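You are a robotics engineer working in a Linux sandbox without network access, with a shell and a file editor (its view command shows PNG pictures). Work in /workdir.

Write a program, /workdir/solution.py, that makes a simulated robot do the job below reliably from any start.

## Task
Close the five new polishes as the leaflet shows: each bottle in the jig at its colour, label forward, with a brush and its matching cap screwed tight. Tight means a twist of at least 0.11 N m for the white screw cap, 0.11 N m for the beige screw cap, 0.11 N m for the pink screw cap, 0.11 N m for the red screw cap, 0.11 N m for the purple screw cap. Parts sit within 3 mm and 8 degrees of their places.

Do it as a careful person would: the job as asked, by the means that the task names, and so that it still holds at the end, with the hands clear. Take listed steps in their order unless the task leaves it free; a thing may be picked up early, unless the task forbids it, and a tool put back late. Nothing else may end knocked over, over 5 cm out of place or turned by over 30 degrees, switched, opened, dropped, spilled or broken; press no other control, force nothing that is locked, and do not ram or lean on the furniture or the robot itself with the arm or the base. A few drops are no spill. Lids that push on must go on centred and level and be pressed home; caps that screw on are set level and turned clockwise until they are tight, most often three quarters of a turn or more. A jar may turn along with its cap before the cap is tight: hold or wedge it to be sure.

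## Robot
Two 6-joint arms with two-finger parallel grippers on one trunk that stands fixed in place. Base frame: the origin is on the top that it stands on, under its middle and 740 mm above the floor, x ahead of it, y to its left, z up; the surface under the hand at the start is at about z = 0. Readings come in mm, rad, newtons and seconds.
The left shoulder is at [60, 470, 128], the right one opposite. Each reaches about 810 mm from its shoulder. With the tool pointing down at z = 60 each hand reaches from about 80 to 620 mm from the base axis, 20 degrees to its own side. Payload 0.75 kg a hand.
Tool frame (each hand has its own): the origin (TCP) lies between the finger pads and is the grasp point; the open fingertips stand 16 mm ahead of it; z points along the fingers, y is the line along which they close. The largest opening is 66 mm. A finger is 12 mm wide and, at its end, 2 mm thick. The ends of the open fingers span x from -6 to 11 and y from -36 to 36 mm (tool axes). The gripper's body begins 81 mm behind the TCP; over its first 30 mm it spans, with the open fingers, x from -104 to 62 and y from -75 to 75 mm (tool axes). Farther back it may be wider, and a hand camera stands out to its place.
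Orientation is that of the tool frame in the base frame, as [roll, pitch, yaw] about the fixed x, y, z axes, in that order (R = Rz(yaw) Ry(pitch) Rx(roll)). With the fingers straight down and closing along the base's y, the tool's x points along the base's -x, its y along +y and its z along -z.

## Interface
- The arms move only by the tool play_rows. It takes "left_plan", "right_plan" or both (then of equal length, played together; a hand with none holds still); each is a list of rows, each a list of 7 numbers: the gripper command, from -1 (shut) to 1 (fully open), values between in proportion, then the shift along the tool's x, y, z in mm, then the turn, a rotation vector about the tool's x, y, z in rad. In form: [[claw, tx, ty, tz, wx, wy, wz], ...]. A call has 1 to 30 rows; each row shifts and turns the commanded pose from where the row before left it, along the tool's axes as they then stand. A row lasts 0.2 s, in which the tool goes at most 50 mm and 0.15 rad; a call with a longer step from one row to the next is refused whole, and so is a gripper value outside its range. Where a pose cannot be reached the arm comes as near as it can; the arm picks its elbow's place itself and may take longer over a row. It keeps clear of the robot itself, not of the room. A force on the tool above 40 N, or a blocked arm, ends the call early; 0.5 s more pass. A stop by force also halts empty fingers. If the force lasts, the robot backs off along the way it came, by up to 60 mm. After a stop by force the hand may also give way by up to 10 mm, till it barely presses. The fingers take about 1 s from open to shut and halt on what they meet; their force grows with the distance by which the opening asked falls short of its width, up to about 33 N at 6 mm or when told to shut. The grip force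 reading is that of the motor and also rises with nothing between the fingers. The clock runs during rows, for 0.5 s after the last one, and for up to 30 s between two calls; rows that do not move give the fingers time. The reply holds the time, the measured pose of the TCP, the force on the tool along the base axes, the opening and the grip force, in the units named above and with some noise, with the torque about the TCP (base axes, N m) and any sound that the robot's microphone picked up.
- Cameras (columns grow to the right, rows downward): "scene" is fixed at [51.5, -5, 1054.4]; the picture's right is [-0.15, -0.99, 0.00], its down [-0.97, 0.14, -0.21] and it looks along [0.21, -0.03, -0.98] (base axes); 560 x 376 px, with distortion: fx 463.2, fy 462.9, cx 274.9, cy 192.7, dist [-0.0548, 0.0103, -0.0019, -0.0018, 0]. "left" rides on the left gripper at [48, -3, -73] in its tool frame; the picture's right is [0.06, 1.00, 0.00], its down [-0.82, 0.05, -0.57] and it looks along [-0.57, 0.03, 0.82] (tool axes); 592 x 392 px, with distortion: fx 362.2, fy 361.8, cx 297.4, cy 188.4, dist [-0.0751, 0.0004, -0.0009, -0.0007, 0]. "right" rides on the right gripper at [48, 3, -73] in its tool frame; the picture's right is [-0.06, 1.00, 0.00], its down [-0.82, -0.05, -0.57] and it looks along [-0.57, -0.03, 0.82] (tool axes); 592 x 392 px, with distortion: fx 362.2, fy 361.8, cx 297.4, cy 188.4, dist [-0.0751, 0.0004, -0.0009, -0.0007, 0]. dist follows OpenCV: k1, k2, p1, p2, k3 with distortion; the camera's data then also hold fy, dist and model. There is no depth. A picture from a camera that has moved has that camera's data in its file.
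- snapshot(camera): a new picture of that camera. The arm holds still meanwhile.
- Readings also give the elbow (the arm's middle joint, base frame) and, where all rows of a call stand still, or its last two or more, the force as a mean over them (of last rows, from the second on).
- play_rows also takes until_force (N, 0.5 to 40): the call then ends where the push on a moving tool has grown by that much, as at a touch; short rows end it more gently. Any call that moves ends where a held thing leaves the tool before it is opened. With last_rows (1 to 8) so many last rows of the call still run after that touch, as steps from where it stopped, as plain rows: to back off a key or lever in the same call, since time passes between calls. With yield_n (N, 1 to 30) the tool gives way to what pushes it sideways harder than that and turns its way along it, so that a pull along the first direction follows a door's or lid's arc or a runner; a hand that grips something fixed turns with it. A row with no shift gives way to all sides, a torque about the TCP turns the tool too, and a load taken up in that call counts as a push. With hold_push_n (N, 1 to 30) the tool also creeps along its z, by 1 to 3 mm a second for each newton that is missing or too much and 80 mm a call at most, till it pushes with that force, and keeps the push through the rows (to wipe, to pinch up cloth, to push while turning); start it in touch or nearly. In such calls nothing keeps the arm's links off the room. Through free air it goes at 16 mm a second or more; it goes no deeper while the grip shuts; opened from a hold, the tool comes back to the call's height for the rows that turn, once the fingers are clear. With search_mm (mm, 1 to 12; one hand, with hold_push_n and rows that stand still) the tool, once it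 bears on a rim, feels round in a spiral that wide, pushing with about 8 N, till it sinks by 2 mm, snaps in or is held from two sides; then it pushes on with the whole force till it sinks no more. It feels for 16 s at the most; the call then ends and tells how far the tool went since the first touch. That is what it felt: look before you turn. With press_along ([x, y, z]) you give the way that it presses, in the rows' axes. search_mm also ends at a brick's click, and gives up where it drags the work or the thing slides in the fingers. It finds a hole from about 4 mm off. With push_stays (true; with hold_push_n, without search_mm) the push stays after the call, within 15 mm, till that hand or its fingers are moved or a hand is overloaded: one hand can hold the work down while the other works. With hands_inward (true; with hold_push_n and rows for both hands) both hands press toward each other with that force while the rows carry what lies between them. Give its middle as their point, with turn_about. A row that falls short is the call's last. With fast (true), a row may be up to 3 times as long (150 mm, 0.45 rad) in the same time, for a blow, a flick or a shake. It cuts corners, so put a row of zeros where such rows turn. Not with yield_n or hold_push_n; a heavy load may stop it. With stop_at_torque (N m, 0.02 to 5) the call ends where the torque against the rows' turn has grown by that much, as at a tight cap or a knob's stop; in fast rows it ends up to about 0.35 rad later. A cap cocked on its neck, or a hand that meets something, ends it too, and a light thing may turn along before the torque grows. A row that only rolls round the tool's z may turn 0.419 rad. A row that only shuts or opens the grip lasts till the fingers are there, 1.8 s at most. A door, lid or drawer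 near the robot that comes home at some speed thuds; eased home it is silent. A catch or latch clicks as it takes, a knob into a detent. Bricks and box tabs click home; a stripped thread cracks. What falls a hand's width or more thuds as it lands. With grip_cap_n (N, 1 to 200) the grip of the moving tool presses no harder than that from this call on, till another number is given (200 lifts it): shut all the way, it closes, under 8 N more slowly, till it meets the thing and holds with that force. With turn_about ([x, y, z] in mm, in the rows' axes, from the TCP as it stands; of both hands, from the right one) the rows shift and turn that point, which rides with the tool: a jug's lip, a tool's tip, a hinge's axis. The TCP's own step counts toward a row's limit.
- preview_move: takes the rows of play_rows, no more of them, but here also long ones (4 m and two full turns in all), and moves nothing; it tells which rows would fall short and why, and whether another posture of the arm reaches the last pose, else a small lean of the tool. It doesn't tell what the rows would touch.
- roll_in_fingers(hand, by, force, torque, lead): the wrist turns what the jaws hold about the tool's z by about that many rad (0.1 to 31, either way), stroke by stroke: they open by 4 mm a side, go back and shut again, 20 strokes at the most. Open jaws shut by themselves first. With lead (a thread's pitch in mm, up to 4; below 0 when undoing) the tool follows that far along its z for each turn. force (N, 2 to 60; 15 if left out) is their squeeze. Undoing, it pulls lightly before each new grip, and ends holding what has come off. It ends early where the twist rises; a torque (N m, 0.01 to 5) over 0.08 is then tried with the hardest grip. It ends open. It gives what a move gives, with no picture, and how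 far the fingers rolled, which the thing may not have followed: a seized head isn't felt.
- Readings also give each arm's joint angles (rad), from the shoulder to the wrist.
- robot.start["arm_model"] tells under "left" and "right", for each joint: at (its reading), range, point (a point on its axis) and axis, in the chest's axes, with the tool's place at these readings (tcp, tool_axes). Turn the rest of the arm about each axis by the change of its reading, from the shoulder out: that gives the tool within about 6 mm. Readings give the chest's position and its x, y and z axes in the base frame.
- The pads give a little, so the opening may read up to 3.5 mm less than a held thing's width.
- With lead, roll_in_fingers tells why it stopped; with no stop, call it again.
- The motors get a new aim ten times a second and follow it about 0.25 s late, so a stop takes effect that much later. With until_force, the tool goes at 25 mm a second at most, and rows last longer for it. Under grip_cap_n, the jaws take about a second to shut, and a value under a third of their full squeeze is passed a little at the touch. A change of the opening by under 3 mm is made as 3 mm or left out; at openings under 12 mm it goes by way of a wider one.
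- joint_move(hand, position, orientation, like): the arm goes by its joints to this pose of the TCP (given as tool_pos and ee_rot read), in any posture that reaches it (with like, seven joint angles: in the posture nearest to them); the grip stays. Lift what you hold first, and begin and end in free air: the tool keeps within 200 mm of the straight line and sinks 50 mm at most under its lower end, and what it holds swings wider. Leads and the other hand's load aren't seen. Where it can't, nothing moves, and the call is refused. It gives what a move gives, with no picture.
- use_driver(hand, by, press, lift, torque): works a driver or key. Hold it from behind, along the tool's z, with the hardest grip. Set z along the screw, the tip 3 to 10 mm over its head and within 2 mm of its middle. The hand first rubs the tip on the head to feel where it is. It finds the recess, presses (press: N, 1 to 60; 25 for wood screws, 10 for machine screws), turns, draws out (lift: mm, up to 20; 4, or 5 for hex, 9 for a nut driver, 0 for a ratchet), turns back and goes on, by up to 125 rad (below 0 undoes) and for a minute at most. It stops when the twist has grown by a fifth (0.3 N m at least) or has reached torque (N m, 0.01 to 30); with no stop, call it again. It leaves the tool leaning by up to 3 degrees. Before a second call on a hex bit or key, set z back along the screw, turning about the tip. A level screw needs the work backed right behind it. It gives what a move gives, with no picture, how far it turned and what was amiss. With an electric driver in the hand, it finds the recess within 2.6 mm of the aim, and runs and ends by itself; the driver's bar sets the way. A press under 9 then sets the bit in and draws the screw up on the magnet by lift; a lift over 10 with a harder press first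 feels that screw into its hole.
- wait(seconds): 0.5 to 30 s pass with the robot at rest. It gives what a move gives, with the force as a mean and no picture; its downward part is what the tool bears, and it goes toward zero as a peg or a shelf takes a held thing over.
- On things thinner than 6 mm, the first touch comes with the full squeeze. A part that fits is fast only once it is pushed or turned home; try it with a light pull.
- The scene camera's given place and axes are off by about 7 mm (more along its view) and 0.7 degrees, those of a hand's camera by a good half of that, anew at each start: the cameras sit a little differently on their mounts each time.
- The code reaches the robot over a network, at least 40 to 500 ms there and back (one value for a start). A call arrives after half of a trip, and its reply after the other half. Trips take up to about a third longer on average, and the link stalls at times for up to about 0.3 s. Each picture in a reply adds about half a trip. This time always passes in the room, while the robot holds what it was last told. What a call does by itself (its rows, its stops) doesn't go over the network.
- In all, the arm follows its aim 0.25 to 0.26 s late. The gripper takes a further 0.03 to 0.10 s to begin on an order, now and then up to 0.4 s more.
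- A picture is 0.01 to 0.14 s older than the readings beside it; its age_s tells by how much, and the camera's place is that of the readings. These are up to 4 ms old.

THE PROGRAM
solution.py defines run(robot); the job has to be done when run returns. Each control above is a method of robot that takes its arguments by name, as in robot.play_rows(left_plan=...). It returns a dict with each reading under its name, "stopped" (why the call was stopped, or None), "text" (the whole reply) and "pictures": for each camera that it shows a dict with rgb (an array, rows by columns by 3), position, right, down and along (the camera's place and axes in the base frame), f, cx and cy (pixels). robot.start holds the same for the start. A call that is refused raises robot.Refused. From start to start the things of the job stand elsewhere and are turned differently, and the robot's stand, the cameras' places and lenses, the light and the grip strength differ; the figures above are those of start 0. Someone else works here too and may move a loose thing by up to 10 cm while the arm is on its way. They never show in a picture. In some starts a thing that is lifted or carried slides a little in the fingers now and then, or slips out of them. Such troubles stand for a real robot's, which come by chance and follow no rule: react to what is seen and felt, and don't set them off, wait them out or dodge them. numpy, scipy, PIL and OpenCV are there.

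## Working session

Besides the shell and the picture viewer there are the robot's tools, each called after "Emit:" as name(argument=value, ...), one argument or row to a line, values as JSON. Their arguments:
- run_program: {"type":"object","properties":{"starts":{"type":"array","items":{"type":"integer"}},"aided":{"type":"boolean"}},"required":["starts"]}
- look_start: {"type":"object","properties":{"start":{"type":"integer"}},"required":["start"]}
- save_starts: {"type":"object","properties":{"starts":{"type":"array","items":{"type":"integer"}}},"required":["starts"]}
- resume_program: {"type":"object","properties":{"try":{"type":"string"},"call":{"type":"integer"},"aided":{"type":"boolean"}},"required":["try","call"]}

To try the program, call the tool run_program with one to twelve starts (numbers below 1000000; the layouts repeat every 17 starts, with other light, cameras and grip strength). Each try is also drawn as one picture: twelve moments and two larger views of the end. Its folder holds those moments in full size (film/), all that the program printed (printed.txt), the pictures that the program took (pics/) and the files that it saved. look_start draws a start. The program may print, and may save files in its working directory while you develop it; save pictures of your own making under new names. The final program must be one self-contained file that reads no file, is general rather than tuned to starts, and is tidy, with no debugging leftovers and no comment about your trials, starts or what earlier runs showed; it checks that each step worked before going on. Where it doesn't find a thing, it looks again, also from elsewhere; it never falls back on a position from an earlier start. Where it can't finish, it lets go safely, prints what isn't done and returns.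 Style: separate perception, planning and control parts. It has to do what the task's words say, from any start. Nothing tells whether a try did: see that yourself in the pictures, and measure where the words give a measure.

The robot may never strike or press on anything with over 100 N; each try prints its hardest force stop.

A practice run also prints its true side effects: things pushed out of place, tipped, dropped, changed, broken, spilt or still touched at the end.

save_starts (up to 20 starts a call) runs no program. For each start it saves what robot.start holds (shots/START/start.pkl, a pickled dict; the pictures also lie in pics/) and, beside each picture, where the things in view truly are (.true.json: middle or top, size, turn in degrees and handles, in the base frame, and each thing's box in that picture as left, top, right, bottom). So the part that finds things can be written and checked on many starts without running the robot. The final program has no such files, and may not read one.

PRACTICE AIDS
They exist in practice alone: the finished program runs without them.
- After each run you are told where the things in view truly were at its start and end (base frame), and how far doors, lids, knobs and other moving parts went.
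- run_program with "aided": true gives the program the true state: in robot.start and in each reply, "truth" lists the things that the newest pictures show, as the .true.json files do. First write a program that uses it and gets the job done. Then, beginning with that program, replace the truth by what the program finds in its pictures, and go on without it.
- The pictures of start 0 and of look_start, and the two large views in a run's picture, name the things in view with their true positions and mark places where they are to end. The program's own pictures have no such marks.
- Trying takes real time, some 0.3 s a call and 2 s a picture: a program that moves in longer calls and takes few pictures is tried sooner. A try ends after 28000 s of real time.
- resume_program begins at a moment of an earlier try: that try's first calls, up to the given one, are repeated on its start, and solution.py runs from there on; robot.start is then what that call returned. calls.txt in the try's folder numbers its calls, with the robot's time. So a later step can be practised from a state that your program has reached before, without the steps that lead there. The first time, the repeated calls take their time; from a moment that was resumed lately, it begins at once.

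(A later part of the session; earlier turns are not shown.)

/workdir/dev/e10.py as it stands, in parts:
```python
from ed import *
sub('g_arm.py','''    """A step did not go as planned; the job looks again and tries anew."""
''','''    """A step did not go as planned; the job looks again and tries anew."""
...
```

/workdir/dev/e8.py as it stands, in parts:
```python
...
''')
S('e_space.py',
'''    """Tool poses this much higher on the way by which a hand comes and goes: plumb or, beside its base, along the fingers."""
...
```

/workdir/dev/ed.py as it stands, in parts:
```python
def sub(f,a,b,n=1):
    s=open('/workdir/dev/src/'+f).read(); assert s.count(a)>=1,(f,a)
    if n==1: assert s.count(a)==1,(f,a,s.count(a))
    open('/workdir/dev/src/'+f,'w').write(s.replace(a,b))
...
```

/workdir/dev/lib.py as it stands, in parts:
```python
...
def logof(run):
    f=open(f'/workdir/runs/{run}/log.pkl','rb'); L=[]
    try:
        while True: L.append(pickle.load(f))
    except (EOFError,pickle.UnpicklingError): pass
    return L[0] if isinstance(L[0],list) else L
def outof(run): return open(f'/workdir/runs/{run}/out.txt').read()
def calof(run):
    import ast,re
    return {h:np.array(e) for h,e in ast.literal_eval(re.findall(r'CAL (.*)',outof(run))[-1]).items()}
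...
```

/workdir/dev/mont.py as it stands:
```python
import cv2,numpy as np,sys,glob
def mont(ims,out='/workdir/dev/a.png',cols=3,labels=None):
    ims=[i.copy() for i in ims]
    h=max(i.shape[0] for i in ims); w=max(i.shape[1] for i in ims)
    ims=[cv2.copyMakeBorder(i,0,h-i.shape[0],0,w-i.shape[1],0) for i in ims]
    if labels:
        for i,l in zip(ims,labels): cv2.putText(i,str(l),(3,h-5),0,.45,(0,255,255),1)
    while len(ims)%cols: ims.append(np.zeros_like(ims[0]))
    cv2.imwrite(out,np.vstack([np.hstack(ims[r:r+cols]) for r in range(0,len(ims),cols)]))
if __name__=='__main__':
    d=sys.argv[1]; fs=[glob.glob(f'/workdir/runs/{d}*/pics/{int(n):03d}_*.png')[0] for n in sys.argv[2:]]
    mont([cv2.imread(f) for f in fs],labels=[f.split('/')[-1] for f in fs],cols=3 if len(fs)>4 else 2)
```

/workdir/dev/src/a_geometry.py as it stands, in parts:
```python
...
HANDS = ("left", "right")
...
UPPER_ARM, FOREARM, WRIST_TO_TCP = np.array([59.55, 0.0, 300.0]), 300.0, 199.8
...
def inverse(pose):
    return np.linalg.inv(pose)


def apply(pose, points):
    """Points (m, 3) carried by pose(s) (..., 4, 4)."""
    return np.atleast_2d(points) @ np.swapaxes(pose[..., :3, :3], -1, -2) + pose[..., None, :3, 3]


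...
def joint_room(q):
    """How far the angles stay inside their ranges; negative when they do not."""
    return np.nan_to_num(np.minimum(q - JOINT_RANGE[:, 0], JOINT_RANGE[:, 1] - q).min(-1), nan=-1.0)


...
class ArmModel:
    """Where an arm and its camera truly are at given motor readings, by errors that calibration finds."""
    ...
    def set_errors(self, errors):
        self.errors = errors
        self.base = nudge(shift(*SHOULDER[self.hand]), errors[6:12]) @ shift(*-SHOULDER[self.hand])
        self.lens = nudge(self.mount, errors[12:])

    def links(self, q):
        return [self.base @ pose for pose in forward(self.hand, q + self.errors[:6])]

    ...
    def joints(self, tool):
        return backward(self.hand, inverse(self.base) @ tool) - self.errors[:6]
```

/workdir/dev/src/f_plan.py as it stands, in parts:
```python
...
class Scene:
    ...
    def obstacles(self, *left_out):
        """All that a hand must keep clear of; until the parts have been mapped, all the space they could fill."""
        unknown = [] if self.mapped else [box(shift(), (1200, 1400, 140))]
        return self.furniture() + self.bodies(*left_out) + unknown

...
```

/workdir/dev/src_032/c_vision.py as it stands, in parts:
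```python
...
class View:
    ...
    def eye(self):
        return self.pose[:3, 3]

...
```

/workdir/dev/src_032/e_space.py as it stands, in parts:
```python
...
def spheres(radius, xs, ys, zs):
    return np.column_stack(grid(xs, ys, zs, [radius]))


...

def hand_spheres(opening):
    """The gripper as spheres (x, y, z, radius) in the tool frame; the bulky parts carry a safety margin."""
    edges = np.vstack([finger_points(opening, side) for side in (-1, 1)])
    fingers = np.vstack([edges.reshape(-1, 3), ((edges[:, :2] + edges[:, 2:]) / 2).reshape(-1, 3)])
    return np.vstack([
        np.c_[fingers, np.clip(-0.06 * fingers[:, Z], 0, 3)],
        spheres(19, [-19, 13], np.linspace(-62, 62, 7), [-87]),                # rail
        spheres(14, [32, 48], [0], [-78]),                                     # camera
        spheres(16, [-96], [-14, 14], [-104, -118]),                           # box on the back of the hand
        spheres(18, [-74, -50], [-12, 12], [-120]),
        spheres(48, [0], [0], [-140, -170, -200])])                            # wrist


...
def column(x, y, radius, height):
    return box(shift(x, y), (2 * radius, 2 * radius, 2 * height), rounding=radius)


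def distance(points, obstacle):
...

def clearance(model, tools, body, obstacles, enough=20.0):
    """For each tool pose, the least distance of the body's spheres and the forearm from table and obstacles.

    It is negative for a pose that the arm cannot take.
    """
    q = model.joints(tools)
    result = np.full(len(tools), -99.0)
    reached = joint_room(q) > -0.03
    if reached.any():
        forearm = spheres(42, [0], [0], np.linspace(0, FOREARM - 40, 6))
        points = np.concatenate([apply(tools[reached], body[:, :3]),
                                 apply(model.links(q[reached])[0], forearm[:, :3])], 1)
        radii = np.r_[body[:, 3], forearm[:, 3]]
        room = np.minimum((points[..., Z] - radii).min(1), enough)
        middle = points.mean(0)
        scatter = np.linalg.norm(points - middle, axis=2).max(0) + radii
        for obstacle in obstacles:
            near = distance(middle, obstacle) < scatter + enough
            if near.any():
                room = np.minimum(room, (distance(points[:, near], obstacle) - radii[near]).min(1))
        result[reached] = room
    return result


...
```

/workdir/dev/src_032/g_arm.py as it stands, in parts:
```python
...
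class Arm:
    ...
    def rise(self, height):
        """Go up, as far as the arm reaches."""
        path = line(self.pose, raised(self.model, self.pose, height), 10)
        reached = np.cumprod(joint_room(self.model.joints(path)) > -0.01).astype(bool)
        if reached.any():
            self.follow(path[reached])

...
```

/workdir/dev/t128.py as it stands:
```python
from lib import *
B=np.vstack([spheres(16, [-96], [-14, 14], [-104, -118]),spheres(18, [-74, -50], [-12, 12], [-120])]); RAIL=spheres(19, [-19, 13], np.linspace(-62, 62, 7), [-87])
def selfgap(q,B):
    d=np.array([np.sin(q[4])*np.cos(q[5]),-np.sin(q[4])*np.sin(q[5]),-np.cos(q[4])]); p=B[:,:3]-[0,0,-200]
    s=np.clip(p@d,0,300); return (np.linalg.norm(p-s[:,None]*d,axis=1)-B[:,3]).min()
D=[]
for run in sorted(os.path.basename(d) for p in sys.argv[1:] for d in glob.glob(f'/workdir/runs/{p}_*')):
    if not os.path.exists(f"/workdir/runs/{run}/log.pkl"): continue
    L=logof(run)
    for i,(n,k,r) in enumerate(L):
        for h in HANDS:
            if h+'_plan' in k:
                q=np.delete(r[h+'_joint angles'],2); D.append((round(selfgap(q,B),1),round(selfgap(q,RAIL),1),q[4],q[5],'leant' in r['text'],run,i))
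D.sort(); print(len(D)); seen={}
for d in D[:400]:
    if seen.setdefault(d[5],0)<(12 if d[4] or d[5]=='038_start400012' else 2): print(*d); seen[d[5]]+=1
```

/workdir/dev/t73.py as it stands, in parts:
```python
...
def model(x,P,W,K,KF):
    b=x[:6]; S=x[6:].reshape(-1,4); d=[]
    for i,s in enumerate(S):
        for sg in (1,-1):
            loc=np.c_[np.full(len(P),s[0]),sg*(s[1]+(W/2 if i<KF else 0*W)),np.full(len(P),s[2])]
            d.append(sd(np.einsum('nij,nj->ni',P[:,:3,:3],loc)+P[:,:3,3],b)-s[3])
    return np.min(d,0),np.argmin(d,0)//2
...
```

```bash
cd /workdir/dev; cat src/i_hands.py; cat t111.py; python t128.py 030 032 038 2>&1 | head -70
```

```text
# ======================================================================================================================
# Control: taking, setting and screwing
# ======================================================================================================================

def receiver(kind, pocket):
    """The outline, in the jig's frame, of what takes a part of this kind at a pocket."""
    def placed(outline, sunk, seat):
        return outline[outline[:, Z] > sunk] + np.r_[POCKETS[pocket, :2], seat, np.zeros(10)]

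    if kind is BOTTLES:
        return JIG
    neck = placed(BOTTLE, 30, BOTTLES.seat)
    return neck if kind is BRUSHES else np.vstack([neck, placed(BRUSH, BRUSHES.entry, BRUSHES.seat)])


class Handling:
    """What the hands do with the parts."""

    PINCH = (PAD, 0, TIP - 5)       # the point of the tool that is steered when it is empty
    FIRM = 34.0                     # a part that catches higher over its place would pivot in the fingers if pressed
    SNUG, TIGHT = 0.1, 0.2          # N m: where a cap is turned on with care, and where it is left

    def __init__(self, robot, watch, scene):
        self.robot, self.watch, self.scene = robot, watch, scene
        self.arm, self.style = robot.arms[0], None      # the working arm, and the way it takes things
        self.part, self.hold = None, None               # what it holds, and the pose of that in the tool frame
        self.doubtful = False                           # whether setting that has already failed

    def has_grip(self):
        return max(self.style.width - 3.8, 1.0) < self.arm.opening < self.style.width + 1.5

    def begin(self, arm, tool, style):
        """Bring an arm over a tool pose with its fingers ready, the other one being out of the way."""
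        self.robot.make_way(arm)
        self.arm, self.style = arm, style
        arm.jaws(style.opening)
        self.robot.go(arm, raised(arm.model, tool, STANDOFF))

    def carry(self, move):
        """Take a part and set it at its goal; if that keeps failing, put it down on the table."""
        depth = self.grasp(move)
        for attempt in range(3):
            self.doubtful = attempt > 0
            try:
                if not self.doubtful:
                    self.arm.rise(max(depth + 14, 30))
                    self.hold = self.check_hold(self.arm.snap())
                return self.set(move.goal, move.pocket)
            except Setback as setback:
                print("setback:", setback)
                say('SETBACK in carry',setback)
                self.get_clear()
                if self.part is None:
                    raise Setback(f"the {move.part} did not get to its place") from None
                if isinstance(setback, PlaceGone):
                    break
        self.put_down()
        raise Setback(f"the {move.part} had to be put down")

    def grasp(self, move):
        """Close the fingers on a part, following it by sight on the way down; return how deep it sits in a hole."""
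        part, kind, arm = move.part, move.part.kind, self.robot.arm_of(move.model)
        arm.model.mishaps.append(part.pose @ move.grip)
        self.begin(arm, part.pose @ move.grip, move.style)
        for height in (STANDOFF, 24):
            if height < STANDOFF:
                arm.descend(part.pose @ move.grip, self.PINCH, height, step=12)
            before = part.pose
            in_place = self.watch.observe(arm.snap(), part)
            if not in_place or np.any(np.abs(gap(part.pose, before)) > [12, 12, 12, 0.4, 0.4, 0.4]):
                raise Setback(f"something was moved near the {part}")
        goal = part.pose @ move.grip
        with contextlib.suppress(Setback):      # what counts is how near the hand has got
            arm.centre(goal, self.PINCH, 1.5)
            if arm.descend(goal, self.PINCH, -1.0 if move.style.by == "stem" else 0.0) < 3:
                arm.centre(goal, self.PINCH, 1.2)
        if np.any(np.abs(arm.offset(goal, self.PINCH) + 0.75 * UP) > [3.5, 3.5, 4.25]):
            part.looks = 0
            raise Setback(f"the hand does not get down to the {part}")
        arm.jaws(0)
        say('  gripped',part,arm.opening,gap(arm.pose,goal)*[1,1,1,57,57,57])
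        if not self.has_grip():
            part.looks = 0
            raise Setback(f"the fingers missed the {part}")
        arm.model.mishaps.pop()
        at_pinch, depth = shift(z=kind.pinches[0][0]), max(part.sunk, 0)
        planned, found = (hold @ move.twin @ at_pinch for hold in (inverse(move.grip), inverse(arm.pose) @ part.pose))
        self.part, self.hold = part, nudge(planned, gap(found, planned) * [1, 0, 1, 0, 1, 0]) @ inverse(at_pinch)
        self.watch.lose(part)
        return depth

    def check_grip(self):
        if not self.has_grip():
            raise Setback(f"the {self.part} slipped out of the fingers")

    def check_hold(self, view):
        """Make sure that the part is still in the fingers, and see how it sits there."""
        self.check_grip()
        hold, slid = fit_held(view, self.part, self.hold, 0.09 if self.doubtful else 0.16)
        at=shift(z=self.part.kind.pinches[0][0]) #D
        say('  HOLD',self.part,gap(hold@at,self.hold@at)*[1,1,1,57,57,57],'SLID' if slid else '',self.hold[:3].ravel().round(4).tolist())
        if slid:
            self.hold = hold
        view.hide(silhouette(view, self.part, view.tool @ hold))
        return hold

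    def aim(self, view, goal, pocket):
        """The goal as the picture shows it."""
        if pocket is None:
            return goal
        fit = fit_outline([view], receiver(self.part.kind, pocket), self.scene.jig,
                          trust([1.0, 1.0, 0.4, 0.02, 0.02, 0.02]), (5, 3, 2, 1.3))
        say('  AIM',gap(fit.pose,self.scene.jig)[:3],round(fit.quality,2),round(fit.shown,2))
        if fit.shown > 0.3 and fit.quality < 0.2:
            raise PlaceGone(f"the place for the {self.part} is not where it was")
        return goal if fit.quality < 0.35 else shift(*gap(fit.pose, self.scene.jig)[:2]) @ goal

    def rate_goals(self, goal):
        """The twins of a goal, and the ease of setting the held part at each."""
        goals = twins(self.part.kind, goal)
        tools = shift(z=[2, 4.5])[:, None] @ goals @ inverse(self.hold)
        down, nearly = ease(self.arm.model, tools, self.style.opening, self.scene.obstacles())
        return goals, np.maximum(down, nearly - 1.5)

    def set(self, goal, pocket):
        """Set the held part at the goal: in its place at a pocket or, with none, on the table."""
        arm, part, kind = self.arm, self.part, self.part.kind
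        entry = 0.0 if pocket is None else kind.entry
        goals, worth = self.rate_goals(goal)
        if not np.isfinite(worth.max()):
            raise Setback(f"the {part} cannot be set the way it is held")
        goal = goals[np.argmax(worth)]
        tool = goal @ inverse(self.hold)
        arm.model.mishaps.append(tool)
        self.robot.go(arm, raised(arm.model, tool, max(STANDOFF, entry + SAG)), held_spheres(kind, self.hold))
        tool, foot = self.line_up(goal, pocket, entry)
        self.insert(tool, foot, entry)
        arm.model.mishaps.pop()
        arm.jaws(self.style.opening)
        part.pose, part.pocket, part.last, part.turned, self.part = goal, pocket, None, 0.0, None
        part.oriented, part.sunk = (kind is BRUSHES, -1.0) if pocket is None else (True, kind.sunk)
        arm.rise(STANDOFF)
        if pocket is not None:
            view = arm.snap()
            self.watch.verify(part, view)
            if kind is BOTTLES:
                self.watch.check_bottle(part, view)

    def line_up(self, goal, pocket, entry):
        """By sight, bring the held part just over its goal; return the tool's pose there and the part's foot in it."""
        arm = self.arm
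        arm.descend(goal @ inverse(self.hold), self.hold[:3, 3], entry + 16, step=12)
        for look, height in enumerate(entry + np.array([12, 4, 4, 4, 4])):
            view = arm.snap()
            hold = self.check_hold(view)
            tool, foot = self.aim(view, goal, pocket) @ inverse(hold), hold[:3, 3]
            offset = arm.offset(tool, foot)
            say('  over',height,offset)
            if np.hypot(*offset[:2]) < 0.8 and offset[Z] < entry + 6:
                break
            arm.descend(tool, foot, height, step=5 if look else 9)
            arm.centre(tool, foot, 0.7 if look else 1.5)
            if look >= 2 and np.hypot(*offset[:2]) < 3:
                break
        return tool, foot

    def insert(self, tool, foot, entry):
        """Lower the held part till it is borne at its goal, feeling for the way in where it catches."""
        arm, give = self.arm, 11 if self.part.kind is BRUSHES else 5
        left = arm.descend(tool, foot, step=5, give=give)
        for _ in range(2):
            if entry and 3.5 < left < self.FIRM:
                self.check_grip()
                arm.feel()
                say('  FELT',arm.offset(tool,foot),arm.reply['text'][-150:].replace('\n',' '))
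                left = arm.descend(tool, foot, step=5, give=give)
        pivoted = entry and self.part.kind is BOTTLES and np.hypot(*arm.offset(tool, foot)[:2]) > 3
        arm.relax()
        self.check_grip()
        if pivoted or left > (3.5 if entry else 10):
            raise Setback(f"the {self.part} does not go in")

    def put_down(self):
        """Get rid of the held part gently: on open ground if it can be, else straight below."""
        rests = list(table_rests(self.scene, self.part, 2))
        worth = np.array([self.rate_goals(rest)[1].max() for rest in rests])
        for i in np.argsort(-worth)[:min(3, np.isfinite(worth).sum())]:
            if self.part is not None:
                try:
                    return self.set(rests[i], None)
                except Setback:
                    self.get_clear()
        if self.part is not None:
            with contextlib.suppress(Setback):
                self.arm.descend(shift(z=-self.arm.pose[Z, 3]) @ self.arm.pose, self.PINCH, give=5)
            self.part.last, self.part = self.arm.pose[:3, 3], None
            self.get_clear()

    def get_clear(self):
        """After a setback, see whether the working hand still holds something, and lift it over all things."""
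        arm = self.arm
        for _ in range(2):
            with contextlib.suppress(Setback):
                arm.play([], rest=2)
                if self.part is not None and not self.has_grip():
                    self.part.last, self.part = arm.pose[:3, 3], None
                if self.part is None and arm.width < 1:
                    arm.jaws(arm.opening + LEEWAY + 2)
                if arm.pose[Z, 3] < 125:
                    arm.rise(125 - arm.pose[Z, 3])
                return

    def screw(self, cap):
        """Turn a cap that has been set on its bottle, stroke by stroke, until it is tight."""
        def worth(option):
            arm, start, span = option
            return span + 0.3 * (span > 0 and arm is self.arm and arm.model.joints(start)[2] > 0.7)

        seat, style = self.scene.seat(CAPS, cap.pocket), Style(CAPS, leeway=LEEWAY + 2)
        arm, start, span = max(((arm, *screwing_sweep(arm.model, seat, style.opening, self.scene.obstacles(cap)))
                                for arm in self.robot.nearest_first(cap.middle)), key=worth)
        if span < 0.5:
            raise Setback(f"no hand can turn the {cap}")
        self.begin(arm, start, style)
        self.watch.verify(cap, arm.snap())
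        if cap.looks:
            self.begin(arm, start, style)
        snug, axis = False, (0, 0, self.PINCH[Z])
        arm.descend(start, axis, 16, step=10)
        arm.centre(start, axis, 1.0)
        for stroke in range(int(3.2 * 2 * np.pi / span) + 2):
            arm.descend(start, axis, 1.5 + cap.pose[Z, 3] - seat[Z, 3])
            arm.centre(start, axis, 1.2 if stroke else 0.8)
            arm.jaws(0)
            if not self.has_grip():
                raise Setback(f"the fingers missed the {cap}")
            begin = arm.q[5]
            snug = snug or arm.roll(span, 0.12, THREAD_PITCH, stop_at_torque=self.SNUG) is not None
            say('  stroke',arm.hand,round(arm.q[5]-begin,2),arm.pose[:3,3]-start[:3,3],round(arm.twist,2),arm.reply[arm.hand+'_force'],arm.opening,snug)
            if snug:
                cap.tight = self.tighten(begin + span + 0.1)
                snug = arm.q[5] > begin + span
            if cap.tight and cap.turned + arm.q[5] - begin < 2 * np.pi:
                cap.tight = False
                arm.roll(begin - arm.q[5], 0.12, THREAD_PITCH)
                raise Setback(f"the {cap} binds before it is down")
            cap.turned += arm.q[5] - begin
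            cap.pose = self.scene.seat(CAPS, cap.pocket, cap.turned)
            arm.jaws(style.opening)
            if cap.tight:
                break
            arm.roll(begin - arm.q[5], 0.4, rest=1)
        say('  SCREWED',cap,cap.tight,round(cap.turned/6.283,2))
        if not cap.tight:
            raise Setback(f"the {cap} does not get tight")
        cap.pose = shift(z=-THREAD_LENGTH) @ seat
        arm.rise(STANDOFF)
        self.watch.verify(cap, arm.snap())

    def tighten(self, limit):
        """Turn on in small steps, up to this angle of the wrist; True once the twist is well over what is asked."""
        arm, twists, best = self.arm, [0.0] * 3, 0.0
        while arm.q[5] < limit and len(twists) < 21 and best < self.TIGHT:
            arm.roll(0.05, 0.05, THREAD_PITCH, rest=1)
            twists.append(arm.twist)
            best = max(best, np.mean(twists[-3:]))
        say('   creep',np.array(twists[3:]))
        return best >= self.TIGHT * (1.0 if len(twists) < 21 else 0.8)
# synthetic layouts: can every kind be set at every pocket, and every cap be screwed?
from lib import *
import lib
lib.say=lambda *a:None
R0=logof('030_start204')[0][2]
M={h:ArmModel(h,inverse(rpose(R0,h))@camera_pose(R0['pictures'][h])) for h in HANDS}
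rng=np.random.default_rng(int(sys.argv[1])); n=0
BASE=[(300,0),(250,50),(300,100),(250,100),(300,-50),(200,0),(250,0),(250,-50),(200,50),(300,50),(350,0)]
def layout():
    while True:
        b=np.array(BASE[rng.integers(len(BASE))],float); sc=Scene(); sc.mapped=True
        sc.leaflet=shift(b[0]+rng.uniform(135,180),b[1]+rng.uniform(-60,65))@turn(Z,np.radians(-90+rng.uniform(-7,7)))
        sc.rack=shift(b[0]+53,b[1]-268)@turn(Z,-np.pi/2)@turn(Z,np.pi)
        if apply(sc.rack,BOARD_MIDDLE)[0,0]>sc.rack[0,3]: sc.rack=sc.rack@turn(Z,np.pi)
        r=60*np.sqrt(rng.random()); a=rng.uniform(0,6.28)
        jig=shift(b[0]+r*np.cos(a),b[1]+r*np.sin(a))@turn(Z,rng.uniform(-np.pi,np.pi))
        pts=apply(jig,np.column_stack(grid(np.linspace(-135,135,19),[-36,0,36],[3,24])))
        obs=ROBOT+[box(sc.leaflet@SHEET,(*SHEET_SIZE,200),(0,0,-100)),box(sc.rack,BOARD_SIZE*[1,1,2],BOARD_MIDDLE),box(shift(b[0]+10,b[1]+268),(140,190,16))]
        if min(distance(pts,o).min() for o in obs)>4:
            sc.jig=jig; sc.no_room=[box(shift(b[0]+10,b[1]+268),(140,190,16))]; return sc,b
for n in range(int(sys.argv[2])):
    sc,b=layout(); out=[]; t=time.time()
    for kind,hand,parts in ((BOTTLES,'left',sc.bottles),(BRUSHES,'right',sc.brushes),(CAPS,'right',sc.caps)):
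        row=[]
        for pocket in np.argsort(-np.linalg.norm(apply(sc.jig,POCKETS)-SHOULDER[hand],axis=1)):
            p=parts[pocket]; p.oriented=True
            if kind is BRUSHES: p.pose,p.sunk=sc.rack@shift(*HOLES[pocket]),BRUSHES.sunk
            elif kind is BOTTLES: p.pose=shift(b[0]+rng.uniform(-30,40),b[1]+268+rng.uniform(-60,60),8)@turn(Z,rng.uniform(0,6.28))
            else: p.pose=shift(b[0]-20,b[1]-268,8+10.9)@turn(Z,rng.uniform(0,6.28))@turn(Y,np.pi/2)@inverse(CAPS.middle)
            s=''
            for step in range(4):
                m=plan(list(M.values()),sc,[p],pocket)
                if m is None: s+='NONE'; break
                s+=f'{m.model.hand[0]}{m.worth:.1f}'
                if m.pocket is not None: break
                p.pose,p.sunk=m.goal,-1.
            else: s+='LOOP'
            p.pose,p.pocket,p.sunk=sc.seat(kind,pocket),pocket,kind.sunk
            if kind is CAPS:
                span=max(screwing_sweep(mm,p.pose,CAPS.width+11,sc.obstacles(p))[1] for mm in M.values()); s+=f'/{span:.1f}'+'SPAN'*int(span<.5); p.pose=shift(z=-6)@p.pose
            row.append(s)
        out.append(' '.join(row))
    print(b,sc.jig[:2,3].round(),round(np.degrees(bearing(sc.jig[:3,X]))),sc.leaflet[:2,3].round(),'|',' | '.join(out),round(time.time()-t),flush=True)
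20074
17.7 73.5 2.023 -2.878 False 030_start208 299
22.2 54.9 2.187 -2.557 True 038_start400012 468
27.9 77.6 1.953 2.82 False 030_start212 411
27.9 77.6 1.953 2.82 False 030_start212 412
28.1 52.4 2.173 -2.44 False 038_start400012 475
28.1 52.4 2.173 -2.44 False 038_start400012 476
28.1 52.4 2.173 -2.44 False 038_start400012 477
28.1 59.7 2.126 -2.529 False 038_start400012 465
28.1 59.7 2.126 -2.529 True 038_start400012 464
28.3 54.5 2.161 -2.461 False 038_start400012 473
28.3 54.5 2.161 -2.461 False 038_start400012 474
28.3 59.3 2.129 -2.522 True 038_start400012 462
28.3 60.7 2.117 -2.536 False 038_start400012 471
28.3 60.7 2.117 -2.536 False 038_start400012 472
28.5 60.6 2.117 -2.532 False 038_start400012 470
30.7 77.0 1.955 2.758 False 032_start233 445
31.2 77.3 1.95 2.758 False 032_start233 446
43.8 84.3 1.829 -2.726 False 030_start214 446
43.8 84.3 1.829 -2.726 False 030_start214 447
44.6 86.4 1.798 2.813 False 030_start208 348
45.4 83.7 1.834 2.656 False 030_start211 444
45.7 83.8 1.831 2.656 False 030_start211 443
45.8 79.6 1.881 -2.546 False 032_start216 261
45.9 79.7 1.88 -2.546 False 032_start216 260
46.0 87.9 1.773 2.862 False 030_start215 367
46.0 87.9 1.773 2.862 False 030_start215 368
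47.1 86.0 1.794 2.714 False 030_start205 368
47.1 86.0 1.794 2.714 False 030_start205 369
48.1 81.7 1.85 2.548 False 032_start217 296
48.2 89.1 1.747 2.875 False 030_start206 418
48.3 85.1 1.805 2.641 False 038_start400011 146
48.4 89.2 1.744 2.875 False 030_start206 417
48.5 88.3 1.756 -2.798 False 030_start207 702
48.6 88.4 1.754 -2.798 False 030_start213 693
48.8 85.3 1.801 2.637 False 038_start400011 163
49.2 89.5 1.737 -2.861 False 038_start400007 457
49.2 89.5 1.737 -2.861 False 038_start400007 458
50.0 89.1 1.737 -2.8 False 032_start247 642
50.6 84.4 1.81 -2.553 False 032_start220 335
50.9 87.3 1.763 2.667 False 030_start204 417
51.1 84.8 1.803 -2.553 False 032_start220 325
51.1 89.7 1.723 -2.805 False 032_start217 776
51.3 81.0 1.836 -2.433 False 030_start210 331
51.3 86.4 1.777 -2.616 False 032_start237 295
51.4 87.5 1.758 2.662 False 030_start204 416
52.4 89.8 1.716 2.765 False 032_start218 356
52.4 89.8 1.716 2.765 False 032_start218 357
52.5 82.5 1.815 -2.435 False 030_start210 320
52.7 89.0 1.73 2.698 False 032_start237 456
52.7 90.5 1.705 -2.8 False 032_start247 644
53.3 87.1 1.761 2.58 False 032_start234 300
53.3 87.1 1.761 2.58 False 032_start234 301
53.3 90.7 1.698 -2.798 False 030_start207 704
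53.4 90.3 1.705 -2.758 False 038_start400006 201
53.6 91.3 1.688 -2.836 False 032_start236 421
53.7 90.4 1.702 -2.758 False 038_start400006 198
53.8 91.3 1.686 -2.836 False 032_start236 420
54.5 91.4 1.682 -2.808 False 030_start213 695
54.8 90.9 1.689 -2.752 False 032_start219 397
54.8 90.9 1.689 -2.752 False 032_start219 398
54.9 78.9 1.829 2.293 False 038_start400010 54
56.8 91.8 1.663 2.759 False 032_start235 405
56.8 91.8 1.663 2.759 False 032_start235 406
57.4 84.0 1.772 2.321 False 032_start242 221
57.8 81.1 1.792 -2.253 False 038_start400021 328
57.8 84.5 1.765 2.32 False 032_start242 220
58.0 81.8 1.785 -2.26 False 038_start400021 310
```

```bash
cd /workdir/dev; cat lib.py | head -60; grep -n "CAL" /workdir/runs/038_start400012/out.txt | cut -c1-900; grep -n "leant" /workdir/runs/038_start400012/*.txt | cut -c1-300 | head; cat ed.py
```

```text
import glob,pickle,os,sys,time
_src=''.join(open(f).read() for f in sorted(glob.glob('/workdir/dev/src/[a-z]_*.py')) if 'shapes0' not in f)
exec(compile(_src,'sol','exec'))
open('/tmp/sol','w').write(_src)
from mont import mont
np.set_printoptions(precision=2,suppress=True,linewidth=200)
RUNS=['012_start0','012_start15']+[f'013_start{s}' for s in (1,2,4,5,7,9,11,12,13,14,16)]
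def rpose(r,h): return make_pose(Rotation.from_euler('xyz',r[h+'_ee_rot']).as_matrix(),r[h+'_tool_pos'])
def say(*a): print(*a)
def dec(p): return p if p['rgb'].ndim==3 else {**p,'rgb':cv2.imdecode(p['rgb'],1)}
def logof(run):
    f=open(f'/workdir/runs/{run}/log.pkl','rb'); L=[]
    try:
        while True: L.append(pickle.load(f))
    except (EOFError,pickle.UnpicklingError): pass
    return L[0] if isinstance(L[0],list) else L
def outof(run): return open(f'/workdir/runs/{run}/out.txt').read()
def calof(run):
    import ast,re
    return {h:np.array(e) for h,e in ast.literal_eval(re.findall(r'CAL (.*)',outof(run))[-1]).items()}
class Run:
    def __init__(s,run):
        s.name=run; s.L=logof(run); st=s.L[0][2]; s.out=outof(run)
        s.M={h:ArmModel(h,inverse(rpose(st,h))@camera_pose(st['pictures'][h])) for h in HANDS}
        for h,e in calof(run).items(): s.M[h].set_errors(e)
        s.snaps=[i for i,(n,k,r) in enumerate(s.L) if n=='snapshot']
        for i in s.snaps[:36:3]: s.view(i)
        import re
        m=re.search(r'MAP jig \[(.*?)\] (\S+)',s.out); s.jig=shift(*map(float,m.group(1).split()))@turn(Z,np.radians(float(m.group(2))))
    def view(s,i):
        h=s.L[i][1]['camera']; last=next(r for n,k,r in s.L[i::-1] if 'left_opening' in r)
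        v=View(dec(s.L[i][2]['pictures'][h]),s.M[h],last[h+'_opening']); v.call=i; v.truth=s.L[i][2].get('truth'); return v
def load(run,cal=True):
    L=logof(run); s=L[0][2]
    M={h:ArmModel(h,inverse(rpose(s,h))@camera_pose(s['pictures'][h])) for h in HANDS}; V=[]; truth={}
    if cal and os.path.exists(f'/workdir/dev/cal/{run}.pkl'):
        for h,e in pickle.load(open(f'/workdir/dev/cal/{run}.pkl','rb')).items(): M[h].set_errors(e)
    for i,(n,k,r) in enumerate(L):
        if 'left_tool_pos' in r: last=r
        for t in r.get('truth',[]): truth[t['name']+(str(t['centre']) if 'brush' in t['name'] else '')]=t
        if n=='snapshot':
            for h,p in r['pictures'].items():
                if h!='scene': v=View(dec(p),M[h],last[h+'_opening']); v.tag=r.get('tag'); v.truth=r.get('truth'); v.call=i; V.append(v)
    return M,V,truth
def tpose(t,z=None): return shift(t['centre'][0],t['centre'][1],t['foot_top_z'][0] if z is None else z)@turn(Z,np.radians(t['yaw']))
def crop(v,p,half,size=260,outline=None,pose=None,gamma=1,col=(0,255,0)):
    c=v.project(np.array(p,float)); s=size/(2*half*v.scale(np.array(p,float)))
    A=np.array([[s,0,size/2-s*c[0]],[0,s,size/2-s*c[1]]]); im=cv2.warpAffine(v.picture['rgb'][...,::-1],A,(size,size),flags=cv2.INTER_CUBIC)
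    if gamma!=1: im=(255*(im/255.)**gamma).astype(np.uint8)
    if outline is not None:
        S=outline[facing(outline,apply(inverse(pose),v.pose[:3,3])[0])]
        for u in v.project(apply(pose,S[:,POINT]))*s+A[:,2]: cv2.circle(im,tuple(np.round(u).astype(int)),0 if size<400 else 1,col,-1)
    return im
29:[76] CAL {'left': [-0.010426852700541668, -0.0007945025847249402, -0.0017780905542068531, 0.0010080604595316279, 5.694918432224948e-05, 0.00626696676050582, -1.0767421442648795, -0.6175022142434892, -0.032084876626647024, -0.0014976959911140813, 0.0033686932030619413, -7.242885032604725e-05, 4.685295852635667, -0.39221177563179693, -2.405855071018491, 0.005739853550733477, -0.0031770082043921575, 0.00021989620545851402], 'right': [0.0069806732628239065, 0.008296492868282199, -0.003745379927901847, -0.060917132444563156, 0.06771877410692174, 0.025458034074003124, 1.0774549975777399, 0.6175300537938584, -0.5547590412135796, -0.005660207134550962, -0.0009638767531955693, 4.847149028670548e-05, -1.9355349611465362, -0.9609111368034239, -0.7815259058132915, 0.0016629981446473745, -0.01080461048853265, 0.000912105880829801]}
/workdir/runs/038_start400012/out.txt:400:[468]   FELT [-5.28 -3.34 15.28]  left forearm leant on something, up to 5 N chest position: [-0.1, -0.0, 128.1] chest axes: [[1.0, 0.0, 0.0001], [0.0, 1.0, 0.0], [-0.0001, 0.0, 1.0]]
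def sub(f,a,b,n=1):
    s=open('/workdir/dev/src/'+f).read(); assert s.count(a)>=1,(f,a)
    if n==1: assert s.count(a)==1,(f,a,s.count(a))
    open('/workdir/dev/src/'+f,'w').write(s.replace(a,b))
def between(f,a,b,new):
    s=open('/workdir/dev/src/'+f).read(); assert s.count(a)==1,(f,a,s.count(a)); i=s.index(a); j=len(s) if b is None else s.index(b,i)
    open('/workdir/dev/src/'+f,'w').write(s[:i]+new+s[j:])
```

```bash
cd /workdir/dev; cp -r src src_038; python - <<'E'
from ed import *
sub('e_space.py','''def hand_spheres(opening):''','''HAND_BOX = np.vstack([spheres(16, [-96], [-14, 14], [-104, -118]), spheres(18, [-74, -50], [-12, 12], [-120])])


def hand_spheres(opening):''')
sub('e_space.py','''        spheres(16, [-96], [-14, 14], [-104, -118]),                           # box on the back of the hand
        spheres(18, [-74, -50], [-12, 12], [-120]),
''','''        HAND_BOX,                                                              # box on the back of the hand
''')
sub('e_space.py','''def clearance(model, tools, body, obstacles, enough=20.0):
    """For each tool pose, the least distance of the body's spheres and the forearm from table and obstacles.
''','''def fold_room(model, q):
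    """The room that the bent wrist leaves between the forearm and the box on the back of the hand."""
    elbow, tool = model.links(q)
    return (distance(apply(inverse(elbow) @ tool, HAND_BOX[:, :3]), column(0, 0, 34, FOREARM)) - HAND_BOX[:, 3]).min(-1)


def clearance(model, tools, body, obstacles, enough=20.0):
    """For each tool pose, the least distance of the body's spheres and the forearm from what they could touch.
''')
sub('e_space.py','''        room = np.minimum((points[..., Z] - radii).min(1), enough)
''','''        room = np.minimum((points[..., Z] - radii).min(1), np.minimum(fold_room(model, q[reached]), enough))
''')
sub('g_arm.py','''        reached = np.cumprod(joint_room(self.model.joints(path)) > -0.01).astype(bool)
''','''        q = self.model.joints(path)
        reached = np.cumprod((joint_room(q) > -0.01) & (fold_room(self.model, q) > -2)).astype(bool)
''')
E
cat > t129.py <<'E'
from lib import *
D=[]
for run in sorted(os.path.basename(d) for p in sys.argv[1:] for d in glob.glob(f'/workdir/runs/{p}_*')):
    if not os.path.exists(f"/workdir/runs/{run}/log.pkl"): continue
    L=logof(run); st=L[0][2]
    try: C=calof(run)
    except Exception: continue
    M={h:ArmModel(h,np.eye(4)) for h in HANDS}
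    for h in HANDS: M[h].set_errors(C[h])
    for i,(n,k,r) in enumerate(L):
        for h in HANDS:
            if h+'_plan' in k:
                q=np.delete(r[h+'_joint angles'],2); D.append((round(float(fold_room(M[h],q)),1),h,q[4],q[5],C[h][3:6].round(3),'leant' in r['text'],run,i))
D.sort(key=lambda d:d[0]); print(len(D)); seen={}
for d in D[:80]:
    if seen.setdefault(d[6],0)<(12 if d[5] or d[6]=='038_start400012' else 2): print(*d); seen[d[6]]+=1
print(fold_room(M['left'],np.full((2,6),np.nan)))
print([round(float(fold_room(M['left'],np.array([0,0,1,0,a,b]))),0) for a in (0.3,0.9,1.5) for b in (0,1,2,3)])
E
python t129.py 028 029 030 031 032 034 035 036 037 038 2>&1 | head -50
```

```text
29930
-20.9 left 2.065 -2.852 [ 0.    0.   -0.01] False 037_start400003 267
-18.0 left 2.04 -2.848 [ 0.    0.   -0.01] False 037_start400003 264
-14.8 left 2.023 -2.878 [-0.06 -0.01  0.01] False 030_start208 299
-11.5 left 2.187 -2.557 [0.   0.   0.01] True 038_start400012 468
-7.5 right 1.953 2.82 [-0.03 -0.01  0.08] False 030_start212 411
-7.5 right 1.953 2.82 [-0.03 -0.01  0.08] False 030_start212 412
-5.8 left 2.173 -2.44 [0.   0.   0.01] False 038_start400012 475
-5.8 left 2.173 -2.44 [0.   0.   0.01] False 038_start400012 476
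-5.8 left 2.173 -2.44 [0.   0.   0.01] False 038_start400012 477
-5.7 left 2.126 -2.529 [0.   0.   0.01] True 038_start400012 464
-5.7 left 2.126 -2.529 [0.   0.   0.01] False 038_start400012 465
-5.7 left 2.161 -2.461 [0.   0.   0.01] False 038_start400012 473
-5.7 left 2.161 -2.461 [0.   0.   0.01] False 038_start400012 474
-5.5 left 2.129 -2.522 [0.   0.   0.01] True 038_start400012 462
-5.5 left 2.117 -2.536 [0.   0.   0.01] False 038_start400012 471
-5.5 left 2.117 -2.536 [0.   0.   0.01] False 038_start400012 472
-5.2 left 2.117 -2.532 [0.   0.   0.01] False 038_start400012 470
-4.0 right 1.923 2.805 [-0.03 -0.01  0.1 ] False 031_start300007 415
-3.8 right 1.922 2.801 [-0.03 -0.01  0.1 ] False 031_start300007 414
-3.2 right 1.955 2.758 [-0.02 -0.01  0.02] False 032_start233 445
-2.7 right 1.95 2.758 [-0.02 -0.01  0.02] False 032_start233 446
3.3 left 1.969 -2.519 [ 0.03  0.03 -0.01] False 037_start400005 463
3.8 left 1.962 -2.52 [ 0.03  0.03 -0.01] False 037_start400005 461
7.0 right 1.747 2.875 [-0.06  0.07  0.02] False 030_start206 418
7.4 right 1.744 2.875 [-0.06  0.07  0.02] False 030_start206 417
8.7 left 1.881 -2.546 [ 0.03  0.03 -0.01] False 032_start216 261
8.8 left 1.88 -2.546 [ 0.03  0.03 -0.01] False 032_start216 260
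9.9 right 1.834 2.656 [-0.03  0.02 -0.01] False 030_start211 444
10.2 right 1.831 2.656 [-0.03  0.02 -0.01] False 030_start211 443
10.8 left 1.721 -2.882 [-0.07  0.06 -0.03] False 037_start400004 306
11.0 left 1.719 -2.882 [-0.07  0.06 -0.03] False 037_start400004 305
11.3 right 1.822 -2.768 [ 0.01 -0.01  0.04] False 031_start300008 389
11.3 right 1.822 -2.768 [ 0.01 -0.01  0.04] False 031_start300008 390
11.4 right 1.794 2.714 [-0.01  0.01  0.02] False 030_start205 368
11.4 right 1.794 2.714 [-0.01  0.01  0.02] False 030_start205 369
11.7 right 1.798 2.813 [ 0.   -0.02  0.02] False 030_start208 348
11.9 left 1.85 2.548 [0.01 0.02 0.01] False 032_start217 296
12.3 right 1.829 -2.726 [-0.06 -0.04 -0.03] False 030_start214 446
12.3 right 1.829 -2.726 [-0.06 -0.04 -0.03] False 030_start214 447
12.6 right 1.773 2.862 [ 0.   -0.01  0.01] False 030_start215 367
12.6 right 1.773 2.862 [ 0.   -0.01  0.01] False 030_start215 368
12.7 right 1.805 2.641 [-0.01  0.01  0.02] False 038_start400011 146
12.8 right 1.833 -2.693 [-0.06 -0.04 -0.03] False 031_start300009 382
13.1 right 1.801 2.637 [-0.01  0.01  0.02] False 038_start400011 163
13.3 right 1.766 2.843 [ 0.   -0.01  0.01] False 034_start402 366
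13.3 right 1.766 2.841 [ 0.   -0.01  0.01] False 034_start402 367
[nan nan]
[74.0, 65.0, 56.0, 53.0, 69.0, 54.0, 44.0, 43.0, 51.0, 44.0, 38.0, 29.0]
```

```bash
cd /workdir/dev; cat > t130.py <<'E'
from lib import *
for run,a,b in (('038_start400012',458,480),('037_start400003',260,272),('030_start208',296,302)):
    L=logof(run); C=calof(run); M=ArmModel('left',np.eye(4)); M.set_errors(C['left']); print(run,[l for l in outof(run).splitlines() if 'MAP' in l])
    for i in range(a,b):
        n,k,r=L[i]
        if 'left_joint angles' not in r: print(i,n); continue
        q=np.delete(r['left_joint angles'],2); e,t=M.links(q); w=apply(e,[0,0,300])[0]
        print(i,n,len(k.get('left_plan',[])),q,'E',e[:3,3].round(),'W',w.round(),'T',t[:3,3].round(),round(float(fold_room(M,q)),1),r['left_force'],r['stopped'],'LEANT'*('leant' in r['text']))
E
python t130.py; sed -n 385,412p /workdir/runs/038_start400012/out.txt | cut -c1-220
```

```text
038_start400012 ['[76] MAP jig [245.11  47.48] -90.64178774862113 leaflet [408.96  72.47] rack [ 295.15 -221.27]']
458 play_rows 3 [ 0.72  0.58  1.54  0.54  1.72 -2.52] E [221. 609. 347.] W [415. 778. 192.] T [263. 780.  62.] 22.4 [0.2, -0.5, 2.4] None 
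459 snapshot
460 play_rows 6 [ 0.66  0.9   1.32  0.78  2.12 -2.52] E [276. 634. 268.] W [466. 779.  87.] T [269. 781.  54.] -4.6 [-6.1, 4.2, 1.7] None LEANT
461 play_rows 3 [ 0.66  0.9   1.32  0.78  2.12 -2.52] E [276. 634. 268.] W [467. 779.  88.] T [270. 781.  54.] -4.7 [-3.8, 1.7, 2.3] None 
462 play_rows 3 [ 0.66  0.9   1.32  0.79  2.13 -2.52] E [277. 633. 267.] W [468. 777.  86.] T [271. 779.  54.] -5.5 [-5.2, 2.4, 2.2] None LEANT
463 snapshot
464 play_rows 3 [ 0.65  0.91  1.31  0.78  2.13 -2.53] E [278. 633. 265.] W [469. 777.  84.] T [271. 778.  52.] -5.7 [-4.2, 2.4, 6.4] None LEANT
465 play_rows 3 [ 0.65  0.91  1.31  0.78  2.13 -2.53] E [278. 633. 265.] W [469. 777.  84.] T [271. 778.  52.] -5.7 [-6.4, 4.7, 10.9] None 
466 play_rows 2 [ 0.67  0.87  1.36  0.74  2.03 -2.55] E [272. 633. 274.] W [459. 776.  88.] T [265. 780.  40.] -0.1 [-4.0, 3.4, -0.5] stopped in row 2 (left hand): it sank and bears again, or is held from two sides; the commanded pose is now the measured one 
467 play_rows 3 [ 0.66  0.92  1.31  0.78  2.12 -2.5 ] E [277. 636. 262.] W [466. 780.  78.] T [268. 780.  47.] -4.0 [-14.3, 11.9, 22.6] None 
468 play_rows 2 [ 0.68  0.95  1.27  0.79  2.19 -2.56] E [277. 643. 254.] W [465. 791.  73.] T [266. 782.  51.] -11.5 [9.9, -5.2, 5.0] None LEANT
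469 play_rows 3 [ 0.67  0.9   1.33  0.79  2.11 -2.53] E [274. 637. 267.] W [460. 783.  83.] T [262. 783.  51.] -4.8 [5.8, -4.9, 4.9] None 
470 play_rows 3 [ 0.67  0.9   1.33  0.79  2.12 -2.53] E [274. 637. 267.] W [460. 782.  82.] T [263. 782.  51.] -5.2 [-5.5, 2.0, 22.2] None 
471 play_rows 3 [ 0.67  0.9   1.34  0.79  2.12 -2.54] E [274. 637. 267.] W [458. 782.  81.] T [261. 782.  51.] -5.5 [8.2, -4.1, 7.1] None 
472 play_rows 2 [ 0.67  0.9   1.34  0.79  2.12 -2.54] E [274. 637. 267.] W [458. 782.  81.] T [261. 782.  51.] -5.5 [6.6, -2.9, 5.7] None 
473 play_rows 7 [ 0.68  0.81  1.37  0.82  2.16 -2.46] E [262. 630. 291.] W [454. 783. 119.] T [256. 781.  90.] -5.7 [4.8, -3.9, -5.1] None 
474 play_rows 2 [ 0.68  0.81  1.37  0.82  2.16 -2.46] E [262. 630. 291.] W [454. 783. 119.] T [256. 781.  90.] -5.7 [5.1, -3.6, -5.4] None 
475 play_rows 3 [ 0.68  0.79  1.37  0.83  2.17 -2.44] E [259. 629. 296.] W [453. 784. 127.] T [255. 781.  99.] -5.8 [5.0, -4.5, -4.7] None 
476 play_rows 2 [ 0.68  0.79  1.37  0.83  2.17 -2.44] E [259. 629. 296.] W [453. 784. 128.] T [255. 781.  99.] -5.8 [5.8, -3.7, -3.7] None 
477 play_rows 2 [ 0.68  0.79  1.37  0.83  2.17 -2.44] E [259. 629. 296.] W [453. 784. 128.] T [255. 781.  99.] -5.8 [4.6, -3.5, -3.3] None 
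478 play_rows 30 [ 1.41 -0.03  2.17  0.06  1.17  0.35] E [ 69. 518. 430.] W [112. 769. 270.] T [ 96. 739.  73.] 58.4 [1.0, -5.3, -0.6] None 
479 play_rows 1 [ 1.41 -0.03  2.17  0.06  1.17  0.35] E [ 69. 518. 430.] W [112. 769. 270.] T [ 96. 739.  73.] 58.4 [1.5, -5.2, -1.2] None 
037_start400003 ['[76] MAP jig [252.62  49.31] -89.91586316870601 leaflet [412.18 -14.04] rack [ 310.67 -226.61]']
260 play_rows 4 [1.15 0.57 0.96 0.01 1.96 0.01] E [150. 663. 350.] W [272. 937. 362.] T [242. 875. 174.] 43.7 [-3.5, 7.7, -3.0] None 
261 snapshot
262 play_rows 11 [ 1.28  0.08  1.95 -0.22  0.81  0.62] E [ 88. 549. 423.] W [165. 806. 289.] T [213. 854. 101.] 63.5 [2.6, -6.7, -0.1] None 
263 snapshot
264 play_rows 30 [ 1.06  0.99  0.43  0.11  2.04 -2.85] E [205. 717. 243.] W [351. 975. 286.] T [302. 928.  98.] -18.0 [-7.0, 9.1, -1.1] None 
265 play_rows 3 [ 1.06  0.99  0.43  0.11  2.04 -2.85] E [205. 717. 243.] W [351. 975. 286.] T [302. 928.  98.] -18.0 [-4.8, 9.0, -1.4] None 
266 snapshot
267 play_rows 4 [ 1.06  1.02  0.39  0.11  2.06 -2.85] E [206. 719. 237.] W [352. 977. 285.] T [303. 928.  97.] -20.9 [-4.4, 8.3, -1.0] None 
268 play_rows 30 [1.03 0.48 1.35 0.32 1.18 0.33] E [164. 634. 367.] W [312. 882. 287.] T [276. 934.  97.] 58.5 [4.9, -7.8, -0.9] None 
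269 play_rows 21 [1.01 0.15 1.96 0.46 0.63 2.24] E [120. 556. 417.] W [257. 775. 264.] T [257. 873.  90.] 47.8 [3.7, -5.3, -0.4] None 
270 snapshot
271 play_rows 3 [1.01 0.16 1.97 0.46 0.59 2.23] E [122. 560. 415.] W [256. 774. 253.] T [260. 872.  80.] 48.6 [1.4, -0.1, 1.7] None 
030_start208 ['[76] MAP jig [218.55  15.84] 9.056838517226474 leaflet [420.46  57.23] rack [ 303.47 -220.12]']
296 play_rows 16 [ 1.42  0.56  1.18 -0.01  1.5  -2.52] E [ 91. 678. 352.] W [132. 971. 303.] T [144. 953. 105.] 33.9 [-1.0, 7.7, -1.1] None 
297 play_rows 4 [ 1.42  0.56  1.18 -0.01  1.5  -2.52] E [ 91. 678. 352.] W [132. 971. 304.] T [144. 954. 105.] 33.9 [-1.1, 7.9, -1.5] None 
298 snapshot
299 play_rows 7 [ 1.42  0.96  0.51  0.02  2.02 -2.88] E [100. 749. 252.] W [ 141. 1044.  282.] T [139. 977.  94.] -14.8 [-1.3, 13.5, -2.0] None 
300 snapshot
301 play_rows 30 [ 0.41 -0.27  1.82 -0.03  1.68 -0.41] E [ 40. 462. 433.] W [314. 584. 441.] T [309. 562. 242.] 46.3 [4.6, -1.4, 3.0] None 
[458]    descend 18.0 0.9/21.4(-0.8,1N) 0.4/18.5(+0.5,2N) [ 0.2  0.4 -0.2]
[459]      alt 0.42 0.61 [-4.11  3.14 30.65]
[459]   HOLD white bottle [-4.11  0.19  3.14 -0.04 30.65  0.09] SLID [-0.0025, 0.647, -0.7625, 24.1356, 1.0, 0.0007, -0.0027, 0.193, -0.0012, -0.7625, -0.647, 26.3687]
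[459]   AIM [ 0.15 -0.22  0.17] 0.6 0.32
[459]   over 18.0 [ 9.01 -0.76 22.11]
[460]    descend 18.0 1.7/16.3(-1.7,2N) [-0.   0.2  0. ]
[462]    centre 1.7/-0.0 1.6/0.2 0.9/0.3
[463]      alt 0.44 0.31 [  5.23   7.88 -29.82]
[463]   HOLD white bottle [-0.39 -0.01 -0.59 -0.01 -0.16  0.03]  [-0.0045, 0.1651, -0.9863, 26.0663, 1.0, 0.0008, -0.0045, 0.4352, 0.0, -0.9863, -0.1651, 16.4964]
[463]   AIM [0. 0. 0.] 0.0 0.0
[463]   over 18.0 [-0.17 -0.65 17.11]
[465]    descend 0.0 0.5/14.5(+1.7,4N) 0.5/14.4(+4.7,11N) [ 0.2 -0.5  0.1]
[466]    !! stopped in row 2 (left hand): it sank and bears again, or is held from two  []
[466]   FELT [-3.09 -0.84  1.75] 0, 0.0], [0.0, 0.0, 1.0]] stopped in row 2 (left hand): it sank and bears again, or is held from two sides; the commanded pose is now the measured one
[467]    descend 0.0 1.8/9.9(+10.1,22N) [-1.9 -0.3  0.4]
[468]   FELT [-5.28 -3.34 15.28]  left forearm leant on something, up to 5 N chest position: [-0.1, -0.0, 128.1] chest axes: [[1.0, 0.0, 0.0001], [0.0, 1.0, 0.0], [-0.0001, 0.0, 1.0]]
[470]    descend 0.0 8.3/14.6(+3.2,5N) 8.3/14.6(+8.0,21N) [ 0.3 -0.7  0.8]
[471] SETBACK in carry the white bottle does not go in
[473] SETBACK in carry the white bottle cannot be set the way it is held
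[475]    no route left [249.33 153.42  99.55] [350.32 -37.07  70.97]
[476]    no route left [248.73 153.33 100.05] [132.38  -1.74  70.97]
[483]    descend 16.0 0.5/38.0(+0.7,2N) 0.2/28.0(+1.0,2N) 0.3/21.8(-0.2,2N) 0.3/15.7(-0.3,3N) [ 0.   0.1 -0.1]
[484]      alt 0.48 0.28 [  5.02   7.75 -29.82]
[484]   HOLD white bottle [-0.17 -0.05 -0.2  -0.03  0.42 -0.  ]  [-0.0045, 0.1651, -0.9863, 26.0663, 1.0, 0.0008, -0.0045, 0.4352, 0.0, -0.9863, -0.1651, 16.4964]
[484]   over 12.0 [-0.09 -0.42 16.11]
[485]    descend 12.0 0.3/11.2(-0.8,2N) [-0.4 -0.   0. ]
[486]      alt 0.49 0.29 [  5.01   7.76 -29.81]
[486]   HOLD white bottle [-0.19 -0.05 -0.16 -0.03  0.46  0.03]  [-0.0045, 0.1651, -0.9863, 26.0663, 1.0, 0.0008, -0.0045, 0.4352, 0.0, -0.9863, -0.1651, 16.4964]
```

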